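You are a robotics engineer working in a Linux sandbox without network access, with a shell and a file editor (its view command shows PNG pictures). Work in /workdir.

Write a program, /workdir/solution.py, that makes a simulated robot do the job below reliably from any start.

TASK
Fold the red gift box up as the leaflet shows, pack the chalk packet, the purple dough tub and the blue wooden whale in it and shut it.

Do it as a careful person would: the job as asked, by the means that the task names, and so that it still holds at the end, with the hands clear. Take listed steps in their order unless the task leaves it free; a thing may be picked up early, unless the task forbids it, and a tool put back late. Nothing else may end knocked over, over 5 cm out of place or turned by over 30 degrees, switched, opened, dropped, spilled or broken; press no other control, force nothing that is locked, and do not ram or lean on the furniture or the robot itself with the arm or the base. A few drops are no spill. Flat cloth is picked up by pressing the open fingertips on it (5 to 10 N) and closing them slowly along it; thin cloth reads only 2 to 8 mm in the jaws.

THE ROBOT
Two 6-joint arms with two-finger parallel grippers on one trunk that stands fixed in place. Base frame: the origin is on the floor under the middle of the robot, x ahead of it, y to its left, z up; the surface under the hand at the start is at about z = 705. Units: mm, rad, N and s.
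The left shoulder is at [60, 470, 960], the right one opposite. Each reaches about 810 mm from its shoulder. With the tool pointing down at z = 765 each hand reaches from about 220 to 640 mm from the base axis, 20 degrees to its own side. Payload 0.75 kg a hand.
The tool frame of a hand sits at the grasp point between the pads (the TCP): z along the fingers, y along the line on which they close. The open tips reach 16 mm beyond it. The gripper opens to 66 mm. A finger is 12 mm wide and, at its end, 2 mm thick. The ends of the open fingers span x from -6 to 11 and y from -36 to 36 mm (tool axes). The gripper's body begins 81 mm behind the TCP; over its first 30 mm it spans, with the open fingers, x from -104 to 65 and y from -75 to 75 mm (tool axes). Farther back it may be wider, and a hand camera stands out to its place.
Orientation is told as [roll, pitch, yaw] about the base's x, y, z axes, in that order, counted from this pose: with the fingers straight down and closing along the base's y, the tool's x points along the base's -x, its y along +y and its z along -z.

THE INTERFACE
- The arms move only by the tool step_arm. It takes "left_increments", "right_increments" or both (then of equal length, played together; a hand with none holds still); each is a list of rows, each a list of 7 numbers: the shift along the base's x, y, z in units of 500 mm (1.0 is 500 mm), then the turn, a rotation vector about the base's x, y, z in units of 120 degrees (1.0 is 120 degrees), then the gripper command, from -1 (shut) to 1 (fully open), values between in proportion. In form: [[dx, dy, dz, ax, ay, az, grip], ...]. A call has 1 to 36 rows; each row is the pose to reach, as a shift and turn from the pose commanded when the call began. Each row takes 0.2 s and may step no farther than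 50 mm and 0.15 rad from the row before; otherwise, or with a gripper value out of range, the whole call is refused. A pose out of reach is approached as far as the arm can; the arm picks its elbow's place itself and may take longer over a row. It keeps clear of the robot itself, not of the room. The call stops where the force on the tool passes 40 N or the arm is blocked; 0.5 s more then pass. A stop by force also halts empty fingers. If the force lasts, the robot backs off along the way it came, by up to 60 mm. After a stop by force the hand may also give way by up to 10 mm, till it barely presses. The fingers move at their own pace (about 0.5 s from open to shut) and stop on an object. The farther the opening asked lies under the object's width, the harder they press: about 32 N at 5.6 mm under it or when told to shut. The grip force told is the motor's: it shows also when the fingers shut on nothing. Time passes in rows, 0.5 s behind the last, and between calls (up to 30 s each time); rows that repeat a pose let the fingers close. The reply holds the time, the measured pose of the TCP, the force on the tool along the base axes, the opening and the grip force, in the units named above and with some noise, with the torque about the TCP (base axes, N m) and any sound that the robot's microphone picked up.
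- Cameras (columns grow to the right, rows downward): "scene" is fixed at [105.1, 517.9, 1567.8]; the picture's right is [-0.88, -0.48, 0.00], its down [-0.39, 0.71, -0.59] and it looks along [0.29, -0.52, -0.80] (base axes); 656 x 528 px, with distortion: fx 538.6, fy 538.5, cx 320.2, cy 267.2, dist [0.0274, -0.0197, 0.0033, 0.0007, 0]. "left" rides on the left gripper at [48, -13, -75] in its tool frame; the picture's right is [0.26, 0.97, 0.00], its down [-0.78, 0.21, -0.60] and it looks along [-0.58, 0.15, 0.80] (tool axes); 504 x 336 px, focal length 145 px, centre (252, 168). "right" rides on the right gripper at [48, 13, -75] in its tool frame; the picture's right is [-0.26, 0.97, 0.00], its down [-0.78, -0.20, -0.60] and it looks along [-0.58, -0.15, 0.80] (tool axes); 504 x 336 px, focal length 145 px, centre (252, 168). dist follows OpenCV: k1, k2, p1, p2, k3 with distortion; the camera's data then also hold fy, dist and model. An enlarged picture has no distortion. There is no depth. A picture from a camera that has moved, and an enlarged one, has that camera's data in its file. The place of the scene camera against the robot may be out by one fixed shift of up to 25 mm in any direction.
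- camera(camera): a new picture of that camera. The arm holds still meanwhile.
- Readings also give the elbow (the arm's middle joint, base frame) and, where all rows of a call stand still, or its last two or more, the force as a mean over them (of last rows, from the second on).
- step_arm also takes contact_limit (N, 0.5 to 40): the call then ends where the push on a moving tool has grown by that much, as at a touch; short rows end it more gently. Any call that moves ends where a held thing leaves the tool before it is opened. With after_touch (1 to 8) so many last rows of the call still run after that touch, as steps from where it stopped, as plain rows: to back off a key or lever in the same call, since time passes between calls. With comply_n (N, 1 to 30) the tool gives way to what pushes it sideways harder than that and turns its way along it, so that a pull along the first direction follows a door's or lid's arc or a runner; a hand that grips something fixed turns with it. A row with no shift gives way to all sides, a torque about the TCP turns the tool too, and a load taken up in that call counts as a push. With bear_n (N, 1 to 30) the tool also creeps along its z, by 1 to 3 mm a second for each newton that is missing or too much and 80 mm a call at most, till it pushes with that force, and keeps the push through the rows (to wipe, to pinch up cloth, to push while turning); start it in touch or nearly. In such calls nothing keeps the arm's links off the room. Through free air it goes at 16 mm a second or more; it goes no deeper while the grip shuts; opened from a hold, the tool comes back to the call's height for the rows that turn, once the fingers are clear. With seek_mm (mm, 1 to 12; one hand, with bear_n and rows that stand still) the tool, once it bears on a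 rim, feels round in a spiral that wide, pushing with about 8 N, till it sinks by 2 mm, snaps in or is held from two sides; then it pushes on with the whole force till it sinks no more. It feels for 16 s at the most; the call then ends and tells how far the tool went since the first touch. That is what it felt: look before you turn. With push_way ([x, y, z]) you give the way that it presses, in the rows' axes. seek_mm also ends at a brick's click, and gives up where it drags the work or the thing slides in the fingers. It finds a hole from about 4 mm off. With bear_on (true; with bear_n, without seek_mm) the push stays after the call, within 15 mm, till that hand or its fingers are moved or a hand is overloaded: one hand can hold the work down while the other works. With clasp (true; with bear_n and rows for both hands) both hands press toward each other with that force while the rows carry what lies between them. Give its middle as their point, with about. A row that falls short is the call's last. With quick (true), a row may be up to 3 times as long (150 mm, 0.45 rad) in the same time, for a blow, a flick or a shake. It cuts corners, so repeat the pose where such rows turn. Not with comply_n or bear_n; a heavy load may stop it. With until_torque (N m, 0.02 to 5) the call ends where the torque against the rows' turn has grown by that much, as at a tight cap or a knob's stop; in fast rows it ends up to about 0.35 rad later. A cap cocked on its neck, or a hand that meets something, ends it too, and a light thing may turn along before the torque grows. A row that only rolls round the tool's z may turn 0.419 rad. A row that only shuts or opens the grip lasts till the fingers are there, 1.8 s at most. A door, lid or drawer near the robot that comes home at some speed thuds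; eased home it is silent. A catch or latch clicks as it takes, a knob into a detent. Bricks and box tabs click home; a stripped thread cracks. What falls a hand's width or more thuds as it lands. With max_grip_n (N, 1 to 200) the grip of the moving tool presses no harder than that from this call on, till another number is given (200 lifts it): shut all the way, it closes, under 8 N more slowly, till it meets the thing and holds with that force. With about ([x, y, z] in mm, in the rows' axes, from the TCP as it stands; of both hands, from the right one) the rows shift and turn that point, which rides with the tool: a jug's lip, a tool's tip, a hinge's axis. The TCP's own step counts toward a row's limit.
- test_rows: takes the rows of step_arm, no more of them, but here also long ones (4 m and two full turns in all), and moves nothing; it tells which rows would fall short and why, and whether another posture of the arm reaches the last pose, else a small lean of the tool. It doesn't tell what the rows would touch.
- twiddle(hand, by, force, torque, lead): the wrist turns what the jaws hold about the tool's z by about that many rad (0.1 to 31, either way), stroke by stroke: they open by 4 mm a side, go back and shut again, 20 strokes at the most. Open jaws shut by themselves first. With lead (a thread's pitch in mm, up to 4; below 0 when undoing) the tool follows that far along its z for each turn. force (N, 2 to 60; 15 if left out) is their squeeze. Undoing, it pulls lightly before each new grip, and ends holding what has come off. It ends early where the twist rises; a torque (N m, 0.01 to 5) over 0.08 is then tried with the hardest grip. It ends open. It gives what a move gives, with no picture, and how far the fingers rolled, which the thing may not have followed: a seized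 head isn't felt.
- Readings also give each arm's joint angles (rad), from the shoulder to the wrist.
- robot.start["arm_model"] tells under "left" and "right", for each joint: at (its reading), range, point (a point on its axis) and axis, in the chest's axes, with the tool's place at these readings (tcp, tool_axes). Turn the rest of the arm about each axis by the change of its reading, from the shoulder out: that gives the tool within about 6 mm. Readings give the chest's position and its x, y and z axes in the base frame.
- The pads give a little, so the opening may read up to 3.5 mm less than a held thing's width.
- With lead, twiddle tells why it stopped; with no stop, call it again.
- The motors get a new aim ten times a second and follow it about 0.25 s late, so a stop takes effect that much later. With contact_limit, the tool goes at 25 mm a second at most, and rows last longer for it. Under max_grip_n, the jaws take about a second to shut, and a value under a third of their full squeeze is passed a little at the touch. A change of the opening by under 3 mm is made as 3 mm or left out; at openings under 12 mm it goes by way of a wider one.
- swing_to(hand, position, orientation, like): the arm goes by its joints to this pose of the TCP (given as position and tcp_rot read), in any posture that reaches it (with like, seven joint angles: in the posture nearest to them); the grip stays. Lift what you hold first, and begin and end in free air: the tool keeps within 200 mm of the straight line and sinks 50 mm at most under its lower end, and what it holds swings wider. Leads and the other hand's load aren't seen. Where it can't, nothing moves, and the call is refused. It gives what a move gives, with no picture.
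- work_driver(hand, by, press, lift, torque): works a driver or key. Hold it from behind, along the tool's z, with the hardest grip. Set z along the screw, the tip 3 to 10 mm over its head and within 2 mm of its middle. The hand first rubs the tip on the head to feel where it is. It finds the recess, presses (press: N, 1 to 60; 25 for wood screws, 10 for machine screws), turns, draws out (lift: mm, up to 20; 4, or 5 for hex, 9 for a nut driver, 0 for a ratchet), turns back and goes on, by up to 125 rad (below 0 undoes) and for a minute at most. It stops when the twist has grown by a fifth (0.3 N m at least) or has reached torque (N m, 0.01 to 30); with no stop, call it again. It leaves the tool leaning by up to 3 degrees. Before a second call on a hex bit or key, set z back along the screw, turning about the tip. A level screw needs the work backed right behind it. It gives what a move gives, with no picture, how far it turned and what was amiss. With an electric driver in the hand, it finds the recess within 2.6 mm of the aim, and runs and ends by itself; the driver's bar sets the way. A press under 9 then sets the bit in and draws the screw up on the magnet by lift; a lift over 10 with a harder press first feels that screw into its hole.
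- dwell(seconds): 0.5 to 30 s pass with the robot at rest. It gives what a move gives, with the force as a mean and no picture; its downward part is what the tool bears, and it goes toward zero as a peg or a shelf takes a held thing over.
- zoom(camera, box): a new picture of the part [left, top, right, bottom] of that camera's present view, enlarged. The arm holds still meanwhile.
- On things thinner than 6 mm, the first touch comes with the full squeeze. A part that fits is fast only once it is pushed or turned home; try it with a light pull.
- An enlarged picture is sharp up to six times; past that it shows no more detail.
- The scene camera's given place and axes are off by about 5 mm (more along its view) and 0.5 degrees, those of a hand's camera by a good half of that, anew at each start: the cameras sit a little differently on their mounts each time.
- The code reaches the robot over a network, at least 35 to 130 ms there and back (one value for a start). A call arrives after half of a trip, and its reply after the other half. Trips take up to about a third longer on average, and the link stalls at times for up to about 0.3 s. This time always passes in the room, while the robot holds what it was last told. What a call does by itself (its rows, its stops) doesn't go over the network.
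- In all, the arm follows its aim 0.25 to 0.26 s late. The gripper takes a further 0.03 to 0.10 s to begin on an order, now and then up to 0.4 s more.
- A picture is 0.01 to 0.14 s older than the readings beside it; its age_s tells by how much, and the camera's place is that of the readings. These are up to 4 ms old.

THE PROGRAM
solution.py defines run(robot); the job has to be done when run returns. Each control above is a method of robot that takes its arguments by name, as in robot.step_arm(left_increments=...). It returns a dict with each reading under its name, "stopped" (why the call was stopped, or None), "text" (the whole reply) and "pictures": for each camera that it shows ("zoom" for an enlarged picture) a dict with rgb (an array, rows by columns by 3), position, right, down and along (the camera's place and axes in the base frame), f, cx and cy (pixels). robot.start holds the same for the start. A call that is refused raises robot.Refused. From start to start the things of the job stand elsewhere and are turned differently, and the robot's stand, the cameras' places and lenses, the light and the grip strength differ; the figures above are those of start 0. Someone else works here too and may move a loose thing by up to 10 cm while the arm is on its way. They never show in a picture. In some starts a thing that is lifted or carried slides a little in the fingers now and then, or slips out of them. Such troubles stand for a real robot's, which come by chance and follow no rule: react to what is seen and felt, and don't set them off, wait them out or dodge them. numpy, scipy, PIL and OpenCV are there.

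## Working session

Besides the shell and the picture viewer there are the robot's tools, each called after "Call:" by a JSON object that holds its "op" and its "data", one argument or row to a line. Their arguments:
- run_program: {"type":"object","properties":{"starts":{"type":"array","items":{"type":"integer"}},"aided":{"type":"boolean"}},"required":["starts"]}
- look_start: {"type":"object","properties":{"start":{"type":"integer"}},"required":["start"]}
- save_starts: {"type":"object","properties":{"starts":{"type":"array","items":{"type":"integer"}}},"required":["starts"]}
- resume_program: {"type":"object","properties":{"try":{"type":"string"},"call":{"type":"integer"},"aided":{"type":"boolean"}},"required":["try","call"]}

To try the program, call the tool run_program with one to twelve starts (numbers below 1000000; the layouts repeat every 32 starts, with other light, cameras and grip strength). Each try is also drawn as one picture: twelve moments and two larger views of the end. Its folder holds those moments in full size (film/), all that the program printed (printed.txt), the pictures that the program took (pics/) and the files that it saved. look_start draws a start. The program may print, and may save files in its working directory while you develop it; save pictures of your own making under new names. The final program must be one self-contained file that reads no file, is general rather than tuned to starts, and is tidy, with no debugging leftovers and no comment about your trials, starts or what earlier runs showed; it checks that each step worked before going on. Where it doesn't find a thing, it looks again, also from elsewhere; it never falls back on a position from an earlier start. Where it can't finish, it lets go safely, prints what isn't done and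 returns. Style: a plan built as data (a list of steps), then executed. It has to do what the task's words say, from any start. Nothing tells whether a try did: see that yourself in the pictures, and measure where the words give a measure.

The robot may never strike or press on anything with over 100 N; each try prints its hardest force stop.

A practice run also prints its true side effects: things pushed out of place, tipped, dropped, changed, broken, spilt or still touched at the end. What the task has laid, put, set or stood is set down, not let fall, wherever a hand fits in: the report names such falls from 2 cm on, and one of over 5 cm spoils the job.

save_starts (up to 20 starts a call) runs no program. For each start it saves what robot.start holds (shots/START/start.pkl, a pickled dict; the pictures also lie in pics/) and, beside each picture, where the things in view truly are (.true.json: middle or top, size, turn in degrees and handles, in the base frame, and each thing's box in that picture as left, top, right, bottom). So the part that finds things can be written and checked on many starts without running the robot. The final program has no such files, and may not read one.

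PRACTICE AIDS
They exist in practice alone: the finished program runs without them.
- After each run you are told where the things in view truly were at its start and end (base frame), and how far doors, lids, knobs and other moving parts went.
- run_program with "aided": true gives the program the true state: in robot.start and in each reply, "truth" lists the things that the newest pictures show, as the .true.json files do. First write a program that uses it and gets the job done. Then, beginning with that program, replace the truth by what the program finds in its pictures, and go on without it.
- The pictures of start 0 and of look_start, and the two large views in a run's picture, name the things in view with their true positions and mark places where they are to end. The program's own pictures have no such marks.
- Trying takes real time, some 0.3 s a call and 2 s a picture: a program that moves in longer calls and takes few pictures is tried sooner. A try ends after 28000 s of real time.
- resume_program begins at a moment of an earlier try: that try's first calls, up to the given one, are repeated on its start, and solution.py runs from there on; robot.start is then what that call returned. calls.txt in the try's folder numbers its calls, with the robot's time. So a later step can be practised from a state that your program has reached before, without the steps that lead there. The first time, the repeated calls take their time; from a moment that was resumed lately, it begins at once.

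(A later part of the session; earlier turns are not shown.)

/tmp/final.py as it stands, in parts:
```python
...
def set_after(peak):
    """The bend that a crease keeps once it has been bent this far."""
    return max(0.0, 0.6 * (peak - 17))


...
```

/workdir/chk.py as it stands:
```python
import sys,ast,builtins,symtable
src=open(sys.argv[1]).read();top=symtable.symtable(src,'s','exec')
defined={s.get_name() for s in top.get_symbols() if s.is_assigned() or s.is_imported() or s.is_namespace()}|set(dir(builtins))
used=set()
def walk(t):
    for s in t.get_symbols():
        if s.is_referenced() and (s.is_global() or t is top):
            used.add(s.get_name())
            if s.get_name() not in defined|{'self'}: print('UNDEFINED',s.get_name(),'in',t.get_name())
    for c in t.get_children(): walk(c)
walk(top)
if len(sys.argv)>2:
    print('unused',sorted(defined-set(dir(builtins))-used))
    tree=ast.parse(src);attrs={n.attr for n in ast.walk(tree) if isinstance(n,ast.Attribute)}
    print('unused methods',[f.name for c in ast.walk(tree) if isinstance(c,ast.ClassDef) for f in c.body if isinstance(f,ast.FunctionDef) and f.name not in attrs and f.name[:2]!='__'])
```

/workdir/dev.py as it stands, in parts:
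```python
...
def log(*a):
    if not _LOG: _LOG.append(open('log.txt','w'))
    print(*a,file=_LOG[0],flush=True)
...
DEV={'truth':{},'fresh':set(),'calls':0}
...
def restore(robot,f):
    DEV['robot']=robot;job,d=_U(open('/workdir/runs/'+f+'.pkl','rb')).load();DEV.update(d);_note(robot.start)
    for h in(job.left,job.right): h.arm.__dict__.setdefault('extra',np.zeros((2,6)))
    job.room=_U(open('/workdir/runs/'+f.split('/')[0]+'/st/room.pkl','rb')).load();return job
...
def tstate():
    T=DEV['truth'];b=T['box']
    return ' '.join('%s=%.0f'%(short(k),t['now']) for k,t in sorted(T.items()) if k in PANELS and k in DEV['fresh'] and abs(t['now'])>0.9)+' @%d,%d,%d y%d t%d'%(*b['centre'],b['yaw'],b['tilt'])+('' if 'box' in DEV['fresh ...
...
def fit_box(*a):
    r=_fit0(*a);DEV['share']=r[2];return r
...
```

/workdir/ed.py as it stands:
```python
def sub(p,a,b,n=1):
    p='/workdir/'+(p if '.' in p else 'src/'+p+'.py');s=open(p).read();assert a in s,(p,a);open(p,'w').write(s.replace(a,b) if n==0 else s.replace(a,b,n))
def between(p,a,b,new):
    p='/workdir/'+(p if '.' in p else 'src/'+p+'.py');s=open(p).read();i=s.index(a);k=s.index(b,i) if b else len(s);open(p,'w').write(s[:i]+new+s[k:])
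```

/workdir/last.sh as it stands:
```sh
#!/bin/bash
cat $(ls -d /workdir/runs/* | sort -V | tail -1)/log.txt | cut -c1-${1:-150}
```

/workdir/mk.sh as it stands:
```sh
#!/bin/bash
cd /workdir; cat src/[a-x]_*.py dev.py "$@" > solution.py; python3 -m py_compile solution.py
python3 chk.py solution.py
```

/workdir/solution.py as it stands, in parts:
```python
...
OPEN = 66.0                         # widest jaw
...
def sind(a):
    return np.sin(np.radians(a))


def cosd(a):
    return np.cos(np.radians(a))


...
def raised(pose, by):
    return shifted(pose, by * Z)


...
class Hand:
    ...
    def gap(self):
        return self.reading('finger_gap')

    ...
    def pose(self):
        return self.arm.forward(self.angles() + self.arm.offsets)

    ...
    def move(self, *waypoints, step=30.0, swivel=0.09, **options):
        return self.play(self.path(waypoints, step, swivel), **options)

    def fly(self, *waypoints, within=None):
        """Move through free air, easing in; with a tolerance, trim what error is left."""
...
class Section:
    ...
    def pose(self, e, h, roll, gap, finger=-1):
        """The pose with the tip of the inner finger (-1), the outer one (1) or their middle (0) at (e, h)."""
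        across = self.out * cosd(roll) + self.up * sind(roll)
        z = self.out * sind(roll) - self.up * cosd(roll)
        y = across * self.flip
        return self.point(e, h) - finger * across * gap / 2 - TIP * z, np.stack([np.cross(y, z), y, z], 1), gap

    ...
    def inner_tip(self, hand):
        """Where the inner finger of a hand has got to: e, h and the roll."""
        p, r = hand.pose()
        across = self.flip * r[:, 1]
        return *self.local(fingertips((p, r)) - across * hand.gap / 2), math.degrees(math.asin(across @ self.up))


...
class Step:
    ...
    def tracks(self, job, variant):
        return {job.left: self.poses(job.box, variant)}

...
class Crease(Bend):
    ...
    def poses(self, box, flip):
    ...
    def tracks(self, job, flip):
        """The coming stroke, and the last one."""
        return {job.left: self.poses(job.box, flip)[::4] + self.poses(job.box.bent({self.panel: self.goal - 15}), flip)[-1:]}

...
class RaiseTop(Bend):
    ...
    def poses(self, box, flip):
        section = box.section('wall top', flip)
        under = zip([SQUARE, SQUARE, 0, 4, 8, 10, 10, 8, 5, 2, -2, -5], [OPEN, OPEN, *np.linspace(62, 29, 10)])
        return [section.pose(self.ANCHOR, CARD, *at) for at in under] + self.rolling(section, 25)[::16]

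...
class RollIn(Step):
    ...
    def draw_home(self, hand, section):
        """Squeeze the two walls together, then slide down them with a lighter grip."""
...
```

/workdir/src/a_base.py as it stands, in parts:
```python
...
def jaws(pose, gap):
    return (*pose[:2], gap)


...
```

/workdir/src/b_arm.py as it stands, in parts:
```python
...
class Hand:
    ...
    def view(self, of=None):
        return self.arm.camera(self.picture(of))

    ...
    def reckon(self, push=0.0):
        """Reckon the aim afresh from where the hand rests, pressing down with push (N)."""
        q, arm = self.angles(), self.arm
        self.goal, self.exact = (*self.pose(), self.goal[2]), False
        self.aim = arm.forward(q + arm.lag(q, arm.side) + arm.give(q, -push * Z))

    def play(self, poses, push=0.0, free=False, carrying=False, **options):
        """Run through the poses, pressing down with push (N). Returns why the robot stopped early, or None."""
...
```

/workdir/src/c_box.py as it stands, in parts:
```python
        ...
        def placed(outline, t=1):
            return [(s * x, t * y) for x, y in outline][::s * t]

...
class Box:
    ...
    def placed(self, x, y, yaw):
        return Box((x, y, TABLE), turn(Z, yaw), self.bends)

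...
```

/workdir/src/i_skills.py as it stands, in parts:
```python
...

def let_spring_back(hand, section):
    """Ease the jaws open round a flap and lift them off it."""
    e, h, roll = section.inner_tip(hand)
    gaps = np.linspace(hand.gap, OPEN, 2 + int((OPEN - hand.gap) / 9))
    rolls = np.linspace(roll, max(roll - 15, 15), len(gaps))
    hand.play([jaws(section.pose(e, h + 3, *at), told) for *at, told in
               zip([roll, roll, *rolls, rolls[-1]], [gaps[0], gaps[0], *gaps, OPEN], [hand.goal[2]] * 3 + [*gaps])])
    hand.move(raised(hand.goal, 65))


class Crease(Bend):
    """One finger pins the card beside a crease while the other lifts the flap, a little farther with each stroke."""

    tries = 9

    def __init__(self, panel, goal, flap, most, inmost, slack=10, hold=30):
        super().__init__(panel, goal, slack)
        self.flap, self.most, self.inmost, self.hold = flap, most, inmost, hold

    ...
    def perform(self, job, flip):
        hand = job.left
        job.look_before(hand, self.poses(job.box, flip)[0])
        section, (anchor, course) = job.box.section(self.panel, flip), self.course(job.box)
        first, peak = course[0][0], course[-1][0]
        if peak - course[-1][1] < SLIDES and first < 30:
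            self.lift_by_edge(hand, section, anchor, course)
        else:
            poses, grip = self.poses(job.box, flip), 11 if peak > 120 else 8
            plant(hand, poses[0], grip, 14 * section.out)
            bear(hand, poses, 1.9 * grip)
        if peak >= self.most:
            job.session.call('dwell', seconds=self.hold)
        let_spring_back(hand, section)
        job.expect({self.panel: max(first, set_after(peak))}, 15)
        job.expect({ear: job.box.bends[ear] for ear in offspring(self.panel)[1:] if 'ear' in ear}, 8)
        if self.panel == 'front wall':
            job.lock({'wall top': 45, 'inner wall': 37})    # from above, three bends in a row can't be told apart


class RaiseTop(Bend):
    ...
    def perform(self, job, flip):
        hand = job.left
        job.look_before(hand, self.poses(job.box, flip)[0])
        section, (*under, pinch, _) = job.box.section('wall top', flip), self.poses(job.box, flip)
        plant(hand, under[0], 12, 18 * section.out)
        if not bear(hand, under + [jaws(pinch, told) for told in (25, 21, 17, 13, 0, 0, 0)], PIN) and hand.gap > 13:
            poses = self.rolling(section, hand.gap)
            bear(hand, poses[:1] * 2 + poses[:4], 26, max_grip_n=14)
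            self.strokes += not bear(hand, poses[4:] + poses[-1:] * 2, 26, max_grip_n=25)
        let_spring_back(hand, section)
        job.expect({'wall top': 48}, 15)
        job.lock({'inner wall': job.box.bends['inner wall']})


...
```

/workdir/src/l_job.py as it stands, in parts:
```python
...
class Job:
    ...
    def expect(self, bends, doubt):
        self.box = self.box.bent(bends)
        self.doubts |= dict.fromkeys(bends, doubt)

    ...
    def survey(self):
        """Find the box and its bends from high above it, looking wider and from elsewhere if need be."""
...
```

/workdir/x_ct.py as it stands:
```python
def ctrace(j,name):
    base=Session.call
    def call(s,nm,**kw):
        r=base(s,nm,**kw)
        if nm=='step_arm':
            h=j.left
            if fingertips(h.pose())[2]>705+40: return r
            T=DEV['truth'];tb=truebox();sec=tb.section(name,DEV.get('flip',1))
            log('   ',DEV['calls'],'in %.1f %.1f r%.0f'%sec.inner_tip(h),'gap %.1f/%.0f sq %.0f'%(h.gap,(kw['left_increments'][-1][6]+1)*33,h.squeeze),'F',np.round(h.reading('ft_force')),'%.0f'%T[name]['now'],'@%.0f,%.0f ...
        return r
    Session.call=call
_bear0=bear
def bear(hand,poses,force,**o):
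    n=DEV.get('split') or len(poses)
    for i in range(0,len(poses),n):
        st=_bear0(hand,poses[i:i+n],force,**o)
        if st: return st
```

```bash
cd /workdir && python3 - <<'E'
from ed import *
between('i_skills',"    # The outer fingertip's e and h, the roll and the gap. While","    # The inner fingertip's height and the gap.",'''    # How much of the push the outer finger gives, its tip's height, the roll and the gap.
    FOLD = [(1, 38, 0, OPEN), (1, 41, -15, OPEN), (1, 41, -29, OPEN), (1, 41, -29, 48), (1, 41, -11, 43),
            (0.8, 40, -2, 42), (0.5, 37, 8, 38), (0.2, 29, 10, 32), (0, 19, 8, 27)]
''')
between('i_skills',"    def poses(self, box, flip):\n        \"\"\"Down behind","    def tracks(self, job, variant):\n        flip, far",'''    def poses(self, box, flip, beyond=9.0):
        """Down behind the wall, and through the fold with a push aimed so far beyond it; or just round a doubled wall."""
        section, wall = box.section('front wall', flip), box.bends['front wall']
        fold = [(1 - share * beyond, *rest) for share, *rest in self.FOLD]
        outside, top = 51 * cosd(wall) + 9, 51 * sind(wall)
        rows = ([(16, 85, 0, OPEN), (16, 45, 0, OPEN), (16, 20, 0, OPEN), fold[-1]] if wall > 75
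                else [(outside - 3, 90, 8, OPEN), (outside, top - 6, 8, OPEN), *fold])
        return [section.pose(*row, 1) for row in rows]

''')
between('i_skills',"        above, *poses = self.poses(job.box, flip)","        self.doubled, self.presses = hand.gap",'''        section, poses = job.box.section('front wall', flip), self.poses(job.box, flip)
        hand.fly(raised(poses[0], 10), poses[0], within=1.5)
        stopped = hand.move(*poses[1:3], (None,), step=3, max_grip_n=16)
        short = np.clip(section.inner_tip(hand)[0] + hand.gap - 1, 0, 12) if sprung else 0
        stopped = stopped or hand.move(*self.poses(job.box, flip, 9 + short)[2:], (None,), step=3, swivel=0.05)
        if sprung:
            job.right.move(raised(job.right.goal, 60), step=10)
        if not stopped and hand.gap < 33:
            self.draw_home(hand, section)
''')
E
sed -n 84,98p runs/117_start100/calls.txt | cut -c1-200; sed -n '/== mark 65/,$p' runs/117_start100/log.txt | head -12| cut -c1-150; tail -32 runs/119_start100/solution.py | head -32 | cut -c1-220 | tail -14; cat runs/119_start100/log.txt | head; grep -n "" runs/110_start2/log.txt | tail -22 | cut -c1-130 | head -12
```

```text
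84 129.7 s step_arm
85 130.8 s step_arm
86 133.0 s step_arm
87 134.2 s step_arm
88 141.3 s step_arm
89 148.2 s step_arm
90 149.2 s step_arm
91 151.6 s step_arm
92 152.8 s step_arm
93 155.1 s swing_to
94 156.2 s dwell
95 156.3 s zoom
96 157.9 s swing_to
97 159.1 s dwell
98 159.2 s zoom
== mark 65 0 fold the right side t99
 move [451. 304. -17.] [491. 504. -17.] 11
  l 68 0.99  452,305/-17 [ 1 -6  0] 
  S 80 0.99  491,477/-19 [ 3 -7  1] 
 try -1 ease 1.0 0.0 60.0
  l 83 0.94  489,477/-19 [ 1 -7  0] 
  call 90 step_arm row 3 the held thing left the tool; C=M 
  S 95 0.04 REJECT 489,477/-19 [-29 -70   0] rs=26/25 rfe=0/-0 rbe=0/0 TILT 63
  S 98 0.05 REJECT 489,477/-19 [ -40 -130    0] rs=26/25 rfe=0/-0 rbe=0/0 TILT 64
  S 101 0.00 REJECT 489,477/-19 [  39 -113    0] rs=26/25 rfe=0/-0 rbe=0/0 TILT 64
  call 102 swing_to None ['the left forearm leant on something, up to 6 N']
  call 103 dwell None ['the left forearm leant on something, up to 5 N']
def run(robot):
    j=restore(robot,'117_start100/st/65');j.session.last=robot.start;h=j.left;h.goal=(*h.pose(),66);h.reckon(0)
    log(robot.start.get('pictures',{}).keys(),robot.step_arm(left_increments=[[0,0,0,0,0,0,1]]).get('pictures',{}).keys())
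    j.box=j.box.placed(489,477,-19);sec=j.box.section('right side',-1)
    def say(t):
        T=DEV['truth'];b=T['box'];log(t,'in %.1f %.1f r%.0f'%sec.inner_tip(h),'gap %.0f sq %.0f'%(h.gap,h.squeeze),np.round(h.reading('ft_force')),tstate(),truebox().local(fingertips(h.pose())))
    def pic(n):
        p=h.picture(fingertips(h.pose())+block((-45,45),(-45,45),0,0));cv2.imwrite('p%s.png'%n,p['rgb'][...,::-1])
    say('start');pic(0)
    e,hh,roll=sec.inner_tip(h)
    h.move(sec.pose(e,10,roll,66),(None,));say('down');pic(1)
    h.move(sec.pose(e,10,0,66),(None,));say('level')
    h.move(sec.pose(e,25,-15,66),(None,));say('pry');pic(2)
    h.move(raised(h.goal,40),(None,));say('lift');pic(3)
dict_keys([]) dict_keys([])
start in -7.7 76.8 r35 gap 66 sq 0 [ 1. -0. -2.] bw=-2 rlw=1 rs=25 @493,483,811 y-20 t23 [109.6  -6.5  95.6]
down in -1.9 17.5 r35 gap 66 sq 0 [-0.  0.  0.] rlw=1 rs=25 @499,485,751 y-21 t23 [109.9  -5.7  36.5]
level in -3.1 19.2 r0 gap 66 sq 0 [-4. -0.  1.] rlw=1 rs=25 @491,490,707 y-22 t0 [124.2  -4.7  19.5]
pry in -2.9 35.7 r-14 gap 66 sq 0 [-7.  0.  1.] rlw=1 rs=25 @491,490,707 y-22 t0 [123.2  -2.8  27.6]
lift in -4.2 71.1 r-15 gap 66 sq 0 [ 7. -0. -2.] rlw=1 rs=25 @491,490,707 y-22 t0 [121.9  -4.   62.8]
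104:  435 st tips [-3. 23.] gap 9 sq 16 F [ 3. -0. -2.] fw=90 wt=60 iw=120 lfe=90 rfe=90 @477,444,719 t5 
105:  436 st tips [ 0. 24.] gap 8 sq 17 F [-2. -0.  0.] fw=90 wt=60 iw=120 lfe=90 rfe=90 @481,445,727 t1 
106:  437 st tips [-0. 23.] gap 8 sq 15 F [-2. -0.  1.] fw=90 wt=60 iw=120 lfe=90 rfe=90 @481,445,732 t5 
107:  438 st tips [-5.  2.] gap 9 sq 17 F [-11.  -0.  27.] fw=90 wt=61 iw=119 lfe=90 rfe=90 @472,443,708 t1 
108:  439 st tips [-10.  12.] gap 27 sq 8 F [ 1.  1. -2.] fw=89 wt=45 iw=110 lfe=90 rfe=90 @480,444,710 t3 
109:  440 st tips [-5. 14.] gap 22 sq 32 F [-1.  0. -1.] fw=90 wt=32 iw=127 lfe=90 rfe=90 @480,447,714 t1 
110:  441 st tips [-2. 15.] gap 22 sq 32 F [-1.  0. -2.] fw=90 wt=32 iw=127 lfe=90 rfe=90 @481,450,715 t2 
111:  442 st tips [-0. 16.] gap 22 sq 32 F [ 0.  0. -3.] fw=90 wt=32 iw=127 lfe=90 rfe=90 @480,452,716 t1 
112:  443 st tips [-1. 18.] gap 22 sq 32 F [ 3.  0. -2.] fw=90 wt=32 iw=127 lfe=90 rfe=90 @481,450,718 t1 
113:  444 st tips [ 1. 21.] gap 22 sq 31 F [-2. -1. -0.] fw=90 wt=32 iw=127 lfe=90 rfe=90 @484,451,731 t7 
114:  445 st tips [ 2. 20.] gap 22 sq 17 F [-3. -1. -0.] fw=90 wt=32 iw=127 lfe=90 rfe=90 @484,453,734 t10 
115:  446 st tips [-3.  1.] gap 21 sq 16 F [-10.  -1.  25.] fw=90 wt=34 iw=128 lfe=90 rfe=90 @476,450,706 t0 
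```

```bash
cd /workdir && python3 - <<'E'
from ed import *
between('i_skills',"def let_spring_back(","class Crease(",'''def let_spring_back(job, section):
    """Ease the jaws open round a flap and lift them off it."""
    hand = job.left
    e, h, roll = section.inner_tip(hand)
    gaps = np.linspace(hand.gap, OPEN, 2 + int((OPEN - hand.gap) / 9))
    rolls = np.linspace(roll, max(roll - 15, 15), len(gaps))
    hand.play([jaws(section.pose(e, h + 3, *at), told) for *at, told in
               zip([roll, roll, *rolls, rolls[-1]], [gaps[0], gaps[0], *gaps, OPEN], [hand.goal[2]] * 3 + [*gaps])])
    if e < -14:
        hand.move(raised(hand.goal, 65))
        return
    # The card may cling to a fingertip that is near the crease. Rolling the hand back pries it off.
    for roll in (3, -15, -25):
        hand.move(section.pose(e, h + 5, min(roll + 20, rolls[-1]), OPEN), section.pose(e - 1, h + 7 - roll * 1.1, roll, OPEN))
        hand.move(raised(hand.goal, 70))
        if fit_box(job.box, hand.view(), [6, 6, 2, 0.3, 0.3, 2], job.doubts)[2] > 0.35:
            return


''')
sub('i_skills','''        let_spring_back(hand, section)
        job.expect({self.panel: max(first, set_after(peak))}, 15)
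''','''        job.expect({self.panel: max(first, set_after(peak))}, 15)
        let_spring_back(job, section)
''')
sub('i_skills','let_spring_back(hand, section)\n        job.expect({\'wall top\': 48}, 15)','job.expect({\'wall top\': 48}, 15)\n        let_spring_back(job, section)')
open('dev.py','a').write('''_lsb0=let_spring_back
def let_spring_back(j,sec):
    e=sec.inner_tip(j.left)[0];DEV['share']=None;_lsb0(j,sec)
    if DEV['share'] is not None: log('  off e%.0f %.2f'%(e,DEV['share']))
_plant0=plant
def plant(hand,pose,*a):
    _plant0(hand,pose,*a);m=np.hypot(*(hand.pose()[0]-pose[0])[:2])
    if m>4: log('  miss %.0f'%m)
''')
E
cat > r.py <<'E'
def run(robot):
    j=restore(robot,'117_start100/st/65');j.session.last=robot.start;h=j.left;h.goal=(*h.pose(),h.gap-10);h.reckon(18)
    j.box=j.box.placed(489,477,-19);sec=j.box.section('right side',-1);j.expect({'right side':26},15)
    ctrace(j,'right side');DEV['flip']=-1;log(sec.inner_tip(h))
    let_spring_back(j,sec);log(tstate());j.survey();log(tstate())
E
./mk.sh x_ct.py r.py
```

```text
(no output)
```

Call:
{"op": "resume_program", "data": {
  "try": "117_start100",
  "call": 89,
  "aided": true
}}

```text
start 100: the program ran to its end; ended at 164 s after 12 calls; force stops 0; side effects: none; picture: runs/129_start100/film.png
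truly, at the start (base frame, mm): red gift box middle [451.0, 311.0, 706.0], turned -17.0 degrees; chalk packet middle [596.0, -128.0, 720.0], turned -86.0 degrees; red gift box inside top [451.0, 313.0, 708.0], turned -17.0 degrees; purple dough tub middle [510.0, -137.0, 725.0], turned -91.0 degrees; blue wooden whale middle [427.0, -120.0, 720.0], turned -99.0 degrees; tray of presents middle [510.0, -127.0, 712.0], turned -91.0 degrees; red gift box wall top middle [412.0, 186.0, 706.0], turned to -0.0 degrees (shut 90.0, open 0.0); red gift box inner wall middle [404.0, 159.0, 706.0], turned to -0.0 degrees (shut 90.0, open 0.0); red gift box front wall middle [421.0, 214.0, 706.0], turned to -0.0 degrees (shut 90.0, open 0.0); red gift box left front ear middle [309.0, 248.0, 706.0], turned to -0.0 degrees (shut 90.0, open 0.0); red gift box left side middle [339.0, 346.0, 706.0], turned to -0.0 degrees (shut 90.0, open 0.0); red gift box right front ear middle [532.0, 179.0, 706.0], turned to -0.0 degrees (shut 90.0, open 0.0); red gift box right side middle [563.0, 277.0, 706.0], turned to 0.0 degrees (shut 90.0, open 0.0); red gift box back wall middle [481.0, 409.0, 706.0], turned to -0.0 degrees (shut 90.0, open 0.0); red gift box left back ear middle [370.0, 443.0, 706.0], turned to 0.0 degrees (shut 90.0, open 0.0); middle birch drawer middle [481.0, -178.0, 591.0], slid to 0.0 (shut 0.0, open 304.0)
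truly, at the end (base frame, mm): red gift box middle [488.0, 489.0, 707.0], turned -20.0 degrees; chalk packet middle [596.0, -128.0, 720.0], turned -86.0 degrees; red gift box inside top [489.0, 491.0, 708.0], turned -20.0 degrees; purple dough tub middle [510.0, -137.0, 725.0], turned -91.0 degrees; blue wooden whale middle [427.0, -120.0, 720.0], turned -99.0 degrees; red gift box right side middle [596.0, 449.0, 718.0], turned to 25.5 degrees (shut 90.0, open 0.0); gift box leaflet middle [800.0, 381.0, 838.0], turned -92.0 degrees; red gift box right front ear middle [560.0, 353.0, 718.0], turned to 0.8 degrees (shut 90.0, open 0.0); red gift box right back ear middle [631.0, 545.0, 718.0], turned to 0.2 degrees (shut 90.0, open 0.0); red gift box front wall middle [453.0, 393.0, 707.0], turned to 0.1 degrees (shut 90.0, open 0.0); red gift box back wall middle [524.0, 585.0, 707.0], turned to -0.4 degrees (shut 90.0, open 0.0); red gift box wall top middle [443.0, 366.0, 707.0], turned to 0.0 degrees (shut 90.0, open 0.0); red gift box inner wall middle [433.0, 340.0, 707.0], turned to 0.0 degrees (shut 90.0, open 0.0); red gift box right lid wing middle [659.0, 642.0, 707.0], turned to 1.3 degrees (shut 90.0, open 0.0); red gift box lid middle [558.0, 676.0, 707.0], turned to 0.3 degrees (shut 90.0, open 0.0); red gift box left side middle [378.0, 530.0, 707.0], turned to -0.0 degrees (shut 90.0, open 0.0)
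truly, parts that move: red gift box wall top turns from 90 (shut) to 0 (open) degrees: -0 at the start, -0 to -0 on the way, 0 at the end; red gift box inner wall turns from 90 (shut) to 0 (open) degrees: -0 at the start, -0 to -0 on the way, 0 at the end; red gift box front wall turns from 90 (shut) to 0 (open) degrees: -0 at the start, -0 to 0.1 on the way, 0.1 at the end; red gift box left front ear turns from 90 (shut) to 0 (open) degrees: -0 at the start, -0 to 0.7 on the way, 0.7 at the end; red gift box left side turns from 90 (shut) to 0 (open) degrees: -0 at the start, -0 to 0.2 on the way, -0 at the end; red gift box right front ear turns from 90 (shut) to 0 (open) degrees: -0 at the start, -0 to 0.8 on the way, 0.8 at the end; red gift box right side turns from 90 (shut) to 0 (open) degrees: 0 at the start, 0 to 55.6 on the way, 25.5 at the end; red gift box back wall turns from 90 (shut) to 0 (open) degrees: -0 at the start, -0.4 to 0.6 on the way, -0.4 at the end
```

```bash
cd /workdir && ./last.sh 200
```

```text
(np.float64(-9.414085290971604), np.float64(5.233308964484536), 48.962167162537725)
  call 66 step_arm row 3 the held thing left the tool; C=M 
    66 in -3.2 5.5 r48 gap 43.7/66 sq 0 F [-0. -1.  4.] 25 @482,485 t0 STOP
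    67 in -6.4 12.7 r35 gap 65.8/66 sq 0 F [-3.  0.  1.] 25 @493,486 t17 
    68 in -1.4 16.4 r4 gap 65.8/66 sq 0 F [-4.  1.  1.] 26 @488,489 t0 
  off e-9 0.95
rlw=1 rs=26 @488,489,707 y-20 t0
  S 74 0.98  489,482/-20 [ 1 -7  0] rs=24/26 
  S 77 0.98  488,480/-20 [ 0 -9  0] rs=23/26 
rlw=1 rs=26 @488,489,707 y-20 t0
```

```bash
cd /workdir; ls; wc -l src/*.py; cat mk.sh; cat full.py; cat dev.py; cat brief.sh last.sh
```

```text
__pycache__
arg
brief.sh
chk.py
crop.py
d62.py
dev.py
e1.py
e10.py
e11.py
e2.py
e3.py
e4.py
e5.py
e6.py
e7.py
e8.py
e9.py
ed.py
ev.py
ev2.py
f.png
fing.py
fit0.py
fit1.py
fix.py
full.py
kin.py
last.sh
lay.py
lg.sh
lib.py
lib0.py
lib1.py
lk.py
mk.sh
mont.py
off.py
old_b_arm.py
old_cal.py
old_i_skills.py
pics
r.py
rcal.pkl
reroom.py
rm.png
rm.py
runs
shots
show.sh
sim.py
solution.py
src
src_v1
src_v2
start0
t.py
t1.py
t2.py
t3.py
t4.py
t5.py
tab.py
tr.sh
util.py
v
v.png
x_ct.py
x_ear.py
x_roll.py
x_rtrace.py
x_stroke.py
x_top.py
x_trace.py
   112 src/a_base.py
   311 src/b_arm.py
   135 src/c_box.py
   246 src/d_see.py
   105 src/e_room.py
    81 src/f_fold.py
    63 src/g_eyes.py
   125 src/h_place.py
   369 src/i_skills.py
   147 src/j_pack.py
    79 src/k_shut.py
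   302 src/l_job.py
    25 src/m_plan.py
    16 src/y_run.py
  2116 total
#!/bin/bash
cd /workdir; cat src/[a-x]_*.py dev.py "$@" > solution.py; python3 -m py_compile solution.py
python3 chk.py solution.py
def run(robot):
    begin(robot);j=Job(robot)
    try: j.look_round()
    except Failed as e: log('FAILED',e);return
    work(j)
    j.let_go();j.park(j.left)

# ---- development harness
import pickle, os, sys
np.set_printoptions(precision=1,suppress=True,linewidth=200)
_LOG=[]
def log(*a):
    if not _LOG: _LOG.append(open('log.txt','w'))
    print(*a,file=_LOG[0],flush=True)
class _P(pickle.Pickler):
    def persistent_id(s,o):
        if isinstance(o,type) and o.__module__==Session.__module__: return o.__name__
        if o is DEV.get('robot',0): return 'ROBOT'
class _U(pickle.Unpickler):
    def persistent_load(s,n): return DEV['robot'] if n=='ROBOT' else globals()[n]
DEV={'truth':{},'fresh':set(),'calls':0}
def _note(r):
    if r.get('truth'): DEV['fresh']=set()
    for t in r.get('truth',[]) or []:
        k=t['name'].replace('red gift box','').strip() or 'box';DEV['truth'][k]=t;DEV['fresh'].add(k)
_call0=Session.call
def _call(s,name,**kw):
    DEV['calls']+=1
    r=_call0(s,name,**kw);_note(r)
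    if 'left_position' in r:
        s.last={k:v for k,v in r.items() if k not in('pictures','truth')}
        extra=[l for l in r['text'].split('\n') if not re.match(r'(time|(left|right)(_position|_tcp_rot|_ft_force|_wrist_torque|_finger_gap|_gripper_force|_joint|_elbow|_mean force| joints)|chest|stopped|truth|stops so far)',l) and l.strip()]
        st=r['stopped'] and r['stopped'].replace('the force on the tool ','').split('(the read')[0].replace('the commanded pose is now the measured one','C=M').replace('(left hand): ','').replace('stopped in ','')
        if extra or (st and 'as much as' not in st): log('  call',DEV['calls'],name,st,extra or '')
    return r
Session.call=_call
def mark(job,tag=''):
    os.makedirs('st',exist_ok=True)
    if job.room is not None and job.room.clear.dtype!='f4': job.room.clear=job.room.clear.astype('f4')
    room,job.room=job.room,None
    if room is not None and not os.path.exists('st/room.pkl'): _P(open('st/room.pkl','wb')).dump(room)
    _P(open('st/%d.pkl'%DEV['calls'],'wb')).dump((job,{k:v for k,v in DEV.items() if k!='robot'}));job.room=room;log('== mark',DEV['calls'],tag)
def restore(robot,f):
    DEV['robot']=robot;job,d=_U(open('/workdir/runs/'+f+'.pkl','rb')).load();DEV.update(d);_note(robot.start)
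    for h in(job.left,job.right): h.arm.__dict__.setdefault('extra',np.zeros((2,6)))
    job.room=_U(open('/workdir/runs/'+f.split('/')[0]+'/st/room.pkl','rb')).load();return job
def begin(robot): DEV['robot']=robot;_note(robot.start)
def truebox():
    truth=DEV['truth'];b=truth['box'];c=np.array(b['centre'])
    M={'back wall':(0,76.6),'front wall':(0,-76.6),'right side':(91.5,0),'left side':(-91.5,0)}
    F={'lid':(0,127.6),'lid flap':(0,270.7),'right lid wing':(87,199.3),'left lid wing':(-87,199.3)}
    if all(abs(truth[k]['now'])<2 for k in('lid','back wall') if k in truth): M.update(F)
    A=[(0,0)];B=[c[:2]]
    for k,v in M.items():
        if k in DEV['fresh']: A+=[v];B+=[truth[k]['pivot'][:2]]
    A=np.array(A)@[1,1j];B=np.array(B)@[1,1j]
    r=np.sum((B-B.mean())*np.conj(A-A.mean()))+5000*np.exp(1j*np.radians(b['yaw']));r/=abs(r);t=B.mean()-r*A.mean()
    return Box([t.real,t.imag,705],turn(Z,np.degrees(np.angle(r))),{k:truth[k]['now'] for k in PANELS if k in truth})
def short(k): return ''.join(w[0] for w in k.split())
def tstate():
    T=DEV['truth'];b=T['box']
    return ' '.join('%s=%.0f'%(short(k),t['now']) for k,t in sorted(T.items()) if k in PANELS and k in DEV['fresh'] and abs(t['now'])>0.9)+' @%d,%d,%d y%d t%d'%(*b['centre'],b['yaw'],b['tilt'])+('' if 'box' in DEV['fresh'] else ' STALE')
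_fit0=fit_box
def fit_box(*a):
    r=_fit0(*a);DEV['share']=r[2];return r
_refit0=Job.refit
def _refit(j,box,cam,spread,least):
    before=dict(j.doubts);prior=j.box;ok=_refit0(j,box,cam,spread,least);kind='S' if spread[0]>3 else 'l'
    os.makedirs('looks',exist_ok=True);T=truebox() if 'box' in DEV['truth'] else None
    pickle.dump(dict(cam={k:v for k,v in cam.items() if k!='red'},truth=T and T.__dict__,fresh=set(DEV['fresh']),prior=prior.__dict__,doubts=before,kind=kind,got=j.box.__dict__),open('looks/%03d.pkl'%DEV['calls'],'wb'))
    b=j.box;out=[]
    for k in PANELS:
        t=T.bends[k] if T and k in DEV['fresh'] else None
        if before.get(k,0)>6.5 or t is not None and abs(t-b.bends[k])>5: out.append('%s=%.0f/%s'%(short(k),b.bends[k],'?' if t is None else '%.0f'%t))
    log(' ',kind,DEV['calls'],'%.2f'%DEV['share'],'' if ok else 'REJECT','%d,%d/%d'%(*b.origin[:2],b.yaw),T and (b.origin-T.origin).round().astype(int),*out,('TILT %d'%DEV['truth']['box']['tilt'] if T and DEV['truth']['box']['tilt']>2 else ''))
    return ok
Job.refit=_refit
_room0=Job.make_room
def _room(j,step,later):
    try: v=_room0(j,step,later)
    except Failed as e: log(' ROOM',e);raise
    P=Places(j.box,j.room,False);log(' try',v,'ease %.1f'%step.eases(j,P,[P.here]).max(),*(np.round(step.course(j.box)[1])[[0,-1],0] if isinstance(step,Crease) else ()));return v
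Job.make_room=_room
_move0=Job.move_box
def _move(j,route): log(' move',route[0].round(),route[-1].round(),len(route));return _move0(j,route)
Job.move_box=_move
_go0=Job.let_go
def _go(j): log(' MISHAP',DEV['calls'],sys.exc_info()[1]);_go0(j)
Job.let_go=_go
def work(j,first=0,last=None):
    plan=make_plan(DEV.setdefault("box0",j.box))
    for i in range(first,last or len(plan)):
        mark(j,'%d %s t%d'%(i,plan[i].name,j.session.last['time']))
        try: j.carry_out(plan[i],plan[i+1:])
        except Failed as e: log('FAILED',e);break
    else: mark(j,'end')
    if 'box' in DEV['truth']: log(tstate())
_choose0=Pack.choose
def _choose(s,j):
    r=_choose0(s,j);z=r[1][1][:,2];log(' carry',r[0].name,'lean %.0f roll %.0f'%(np.degrees(np.arcsin(z[0])),np.degrees(np.arcsin(z[1]))),r[2].round(),r[3].round());return r
Pack.choose=_choose
_pf0=Present.find
def _pf(s,cam,centre,reach,allowed=None):
    r=_pf0(s,cam,centre,reach,allowed);t=DEV['truth'].get(s.name) if s.name in DEV['fresh'] else None
    if reach>30 or not r: log('  f',DEV['calls'],short(s.name),reach,r and (r[0][:2].round(),round(r[1])),t and ((np.array(t['centre'])-(r[0] if r else 0)).round(),round(t['yaw']),round(t['tilt'])))
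    return r
Present.find=_pf
_insp0=Shut.inspect
def _insp(s,j):
    global fit_box
    keep,got=fit_box,[]
    def spy(box,cam,*a): r=keep(box,cam,*a);got.append((r[2],cam));return r
    prior=j.box;fit_box=spy
    try: _insp0(s,j)
    finally: fit_box=keep
    T=truebox() if 'box' in DEV['truth'] else None;os.makedirs('looks',exist_ok=True)
    pickle.dump(dict(cam={k:v for k,v in got[0][1].items() if k!='red'},truth=T and T.__dict__,prior=prior.__dict__,got=j.box.__dict__,kind='I'),open('looks/I%03d.pkl'%DEV['calls'],'wb'))
    log(' inspect',DEV['calls'],*['%.2f'%g[0] for g in got],s.shut,T and tstate())
Shut.inspect=_insp
_tell0=Job.tell_apart
def _tell(s,cam,states,doubt):
    r=_tell0(s,cam,states,doubt);log(' told',states.index(r[0]),'%.2f'%r[1],'box' in DEV['truth'] and tstate());return r
Job.tell_apart=_tell
_lsb0=let_spring_back
def let_spring_back(j,sec):
    e=sec.inner_tip(j.left)[0];DEV['share']=None;_lsb0(j,sec)
    if DEV['share'] is not None: log('  off e%.0f %.2f'%(e,DEV['share']))
_plant0=plant
def plant(hand,pose,*a):
    _plant0(hand,pose,*a);m=np.hypot(*(hand.pose()[0]-pose[0])[:2])
    if m>4: log('  miss %.0f'%m)
#!/bin/bash
# brief.sh RUN [from] : one line a step, with the panel's estimate/truth after each look
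python3 - "$@" <<'P'
import sys,glob,re
for d in sorted(glob.glob('/workdir/runs/%s*'%sys.argv[1])):
    print('####',d.split('/')[-1]);out=[];key=None;first=int(sys.argv[2]) if len(sys.argv)>2 else 0;on=first==0
    for l in open(d+'/log.txt'):
        l=re.sub(r' +',' ',l.strip())
        m=re.match(r'== mark (\d+) (\d+) (.*) t(\d+)',l)
        if m:
            on=int(m[2])>=first;name=m[3].replace('fold the ','');key=''.join(w[0] for w in name.split());keys=[key]+(['iw'] if key=='wt' else [])
            if m[3].startswith('roll') or m[3].startswith('click'): keys=['fw','wt','iw']
            if on: out.append('\n%s@%s %s:'%(m[2],m[1],key[:5]))
        elif not on or key is None:
            if on and ('FAIL' in l or 'REJ' in l): out.append(l[:60])
        elif re.match(r'[Sl] \d',l):
            t=l.split();v=[x.split('=')[1] if len(keys)==1 else x for x in t if x.split('=')[0] in keys]
            if 'REJECT' in l: out.append('REJ'+t[0]+t[2])
            elif t[0]=='S': out.append(','.join(v) or '.')
            if 'TILT' in l: out.append('TILT')
        elif l.startswith('try'): out.append('|'+re.sub(r'try (.*) ease (\S+).*',r'e\2',l))
        elif l.startswith('move'): out.append('>'+','.join(re.findall(r'-?\d+',l.split('] [')[1])[:3]))
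        elif l.startswith('call'):
            out.append('~' if 'left the tool' in l else '['+re.sub(r'call (\d+) \w+ (None )?',r'\1 ',l).replace('passed its limit at ','')[:70]+']')
        elif l.startswith('f '): out.append('f' if 'None' not in l.split('(')[0] else 'f-')
        elif l.startswith('carry'): out.append(' '.join(l.split()[1:6]))
        elif l.startswith('== mark'): out.append('\n'+l[8:])
        elif re.match(r'\d+ s[tw] tips',l): pass
        elif 'None' not in l: out.append('{'+l[:170]+'}')
    print(' '.join(out).replace(' \n','\n').strip())
    p=[l for l in open(d+'/printed.txt').read().splitlines() if l.strip()]
    if p: print('PRINTED',p[-3:])
P
#!/bin/bash
cat $(ls -d /workdir/runs/* | sort -V | tail -1)/log.txt | cut -c1-${1:-150}
```

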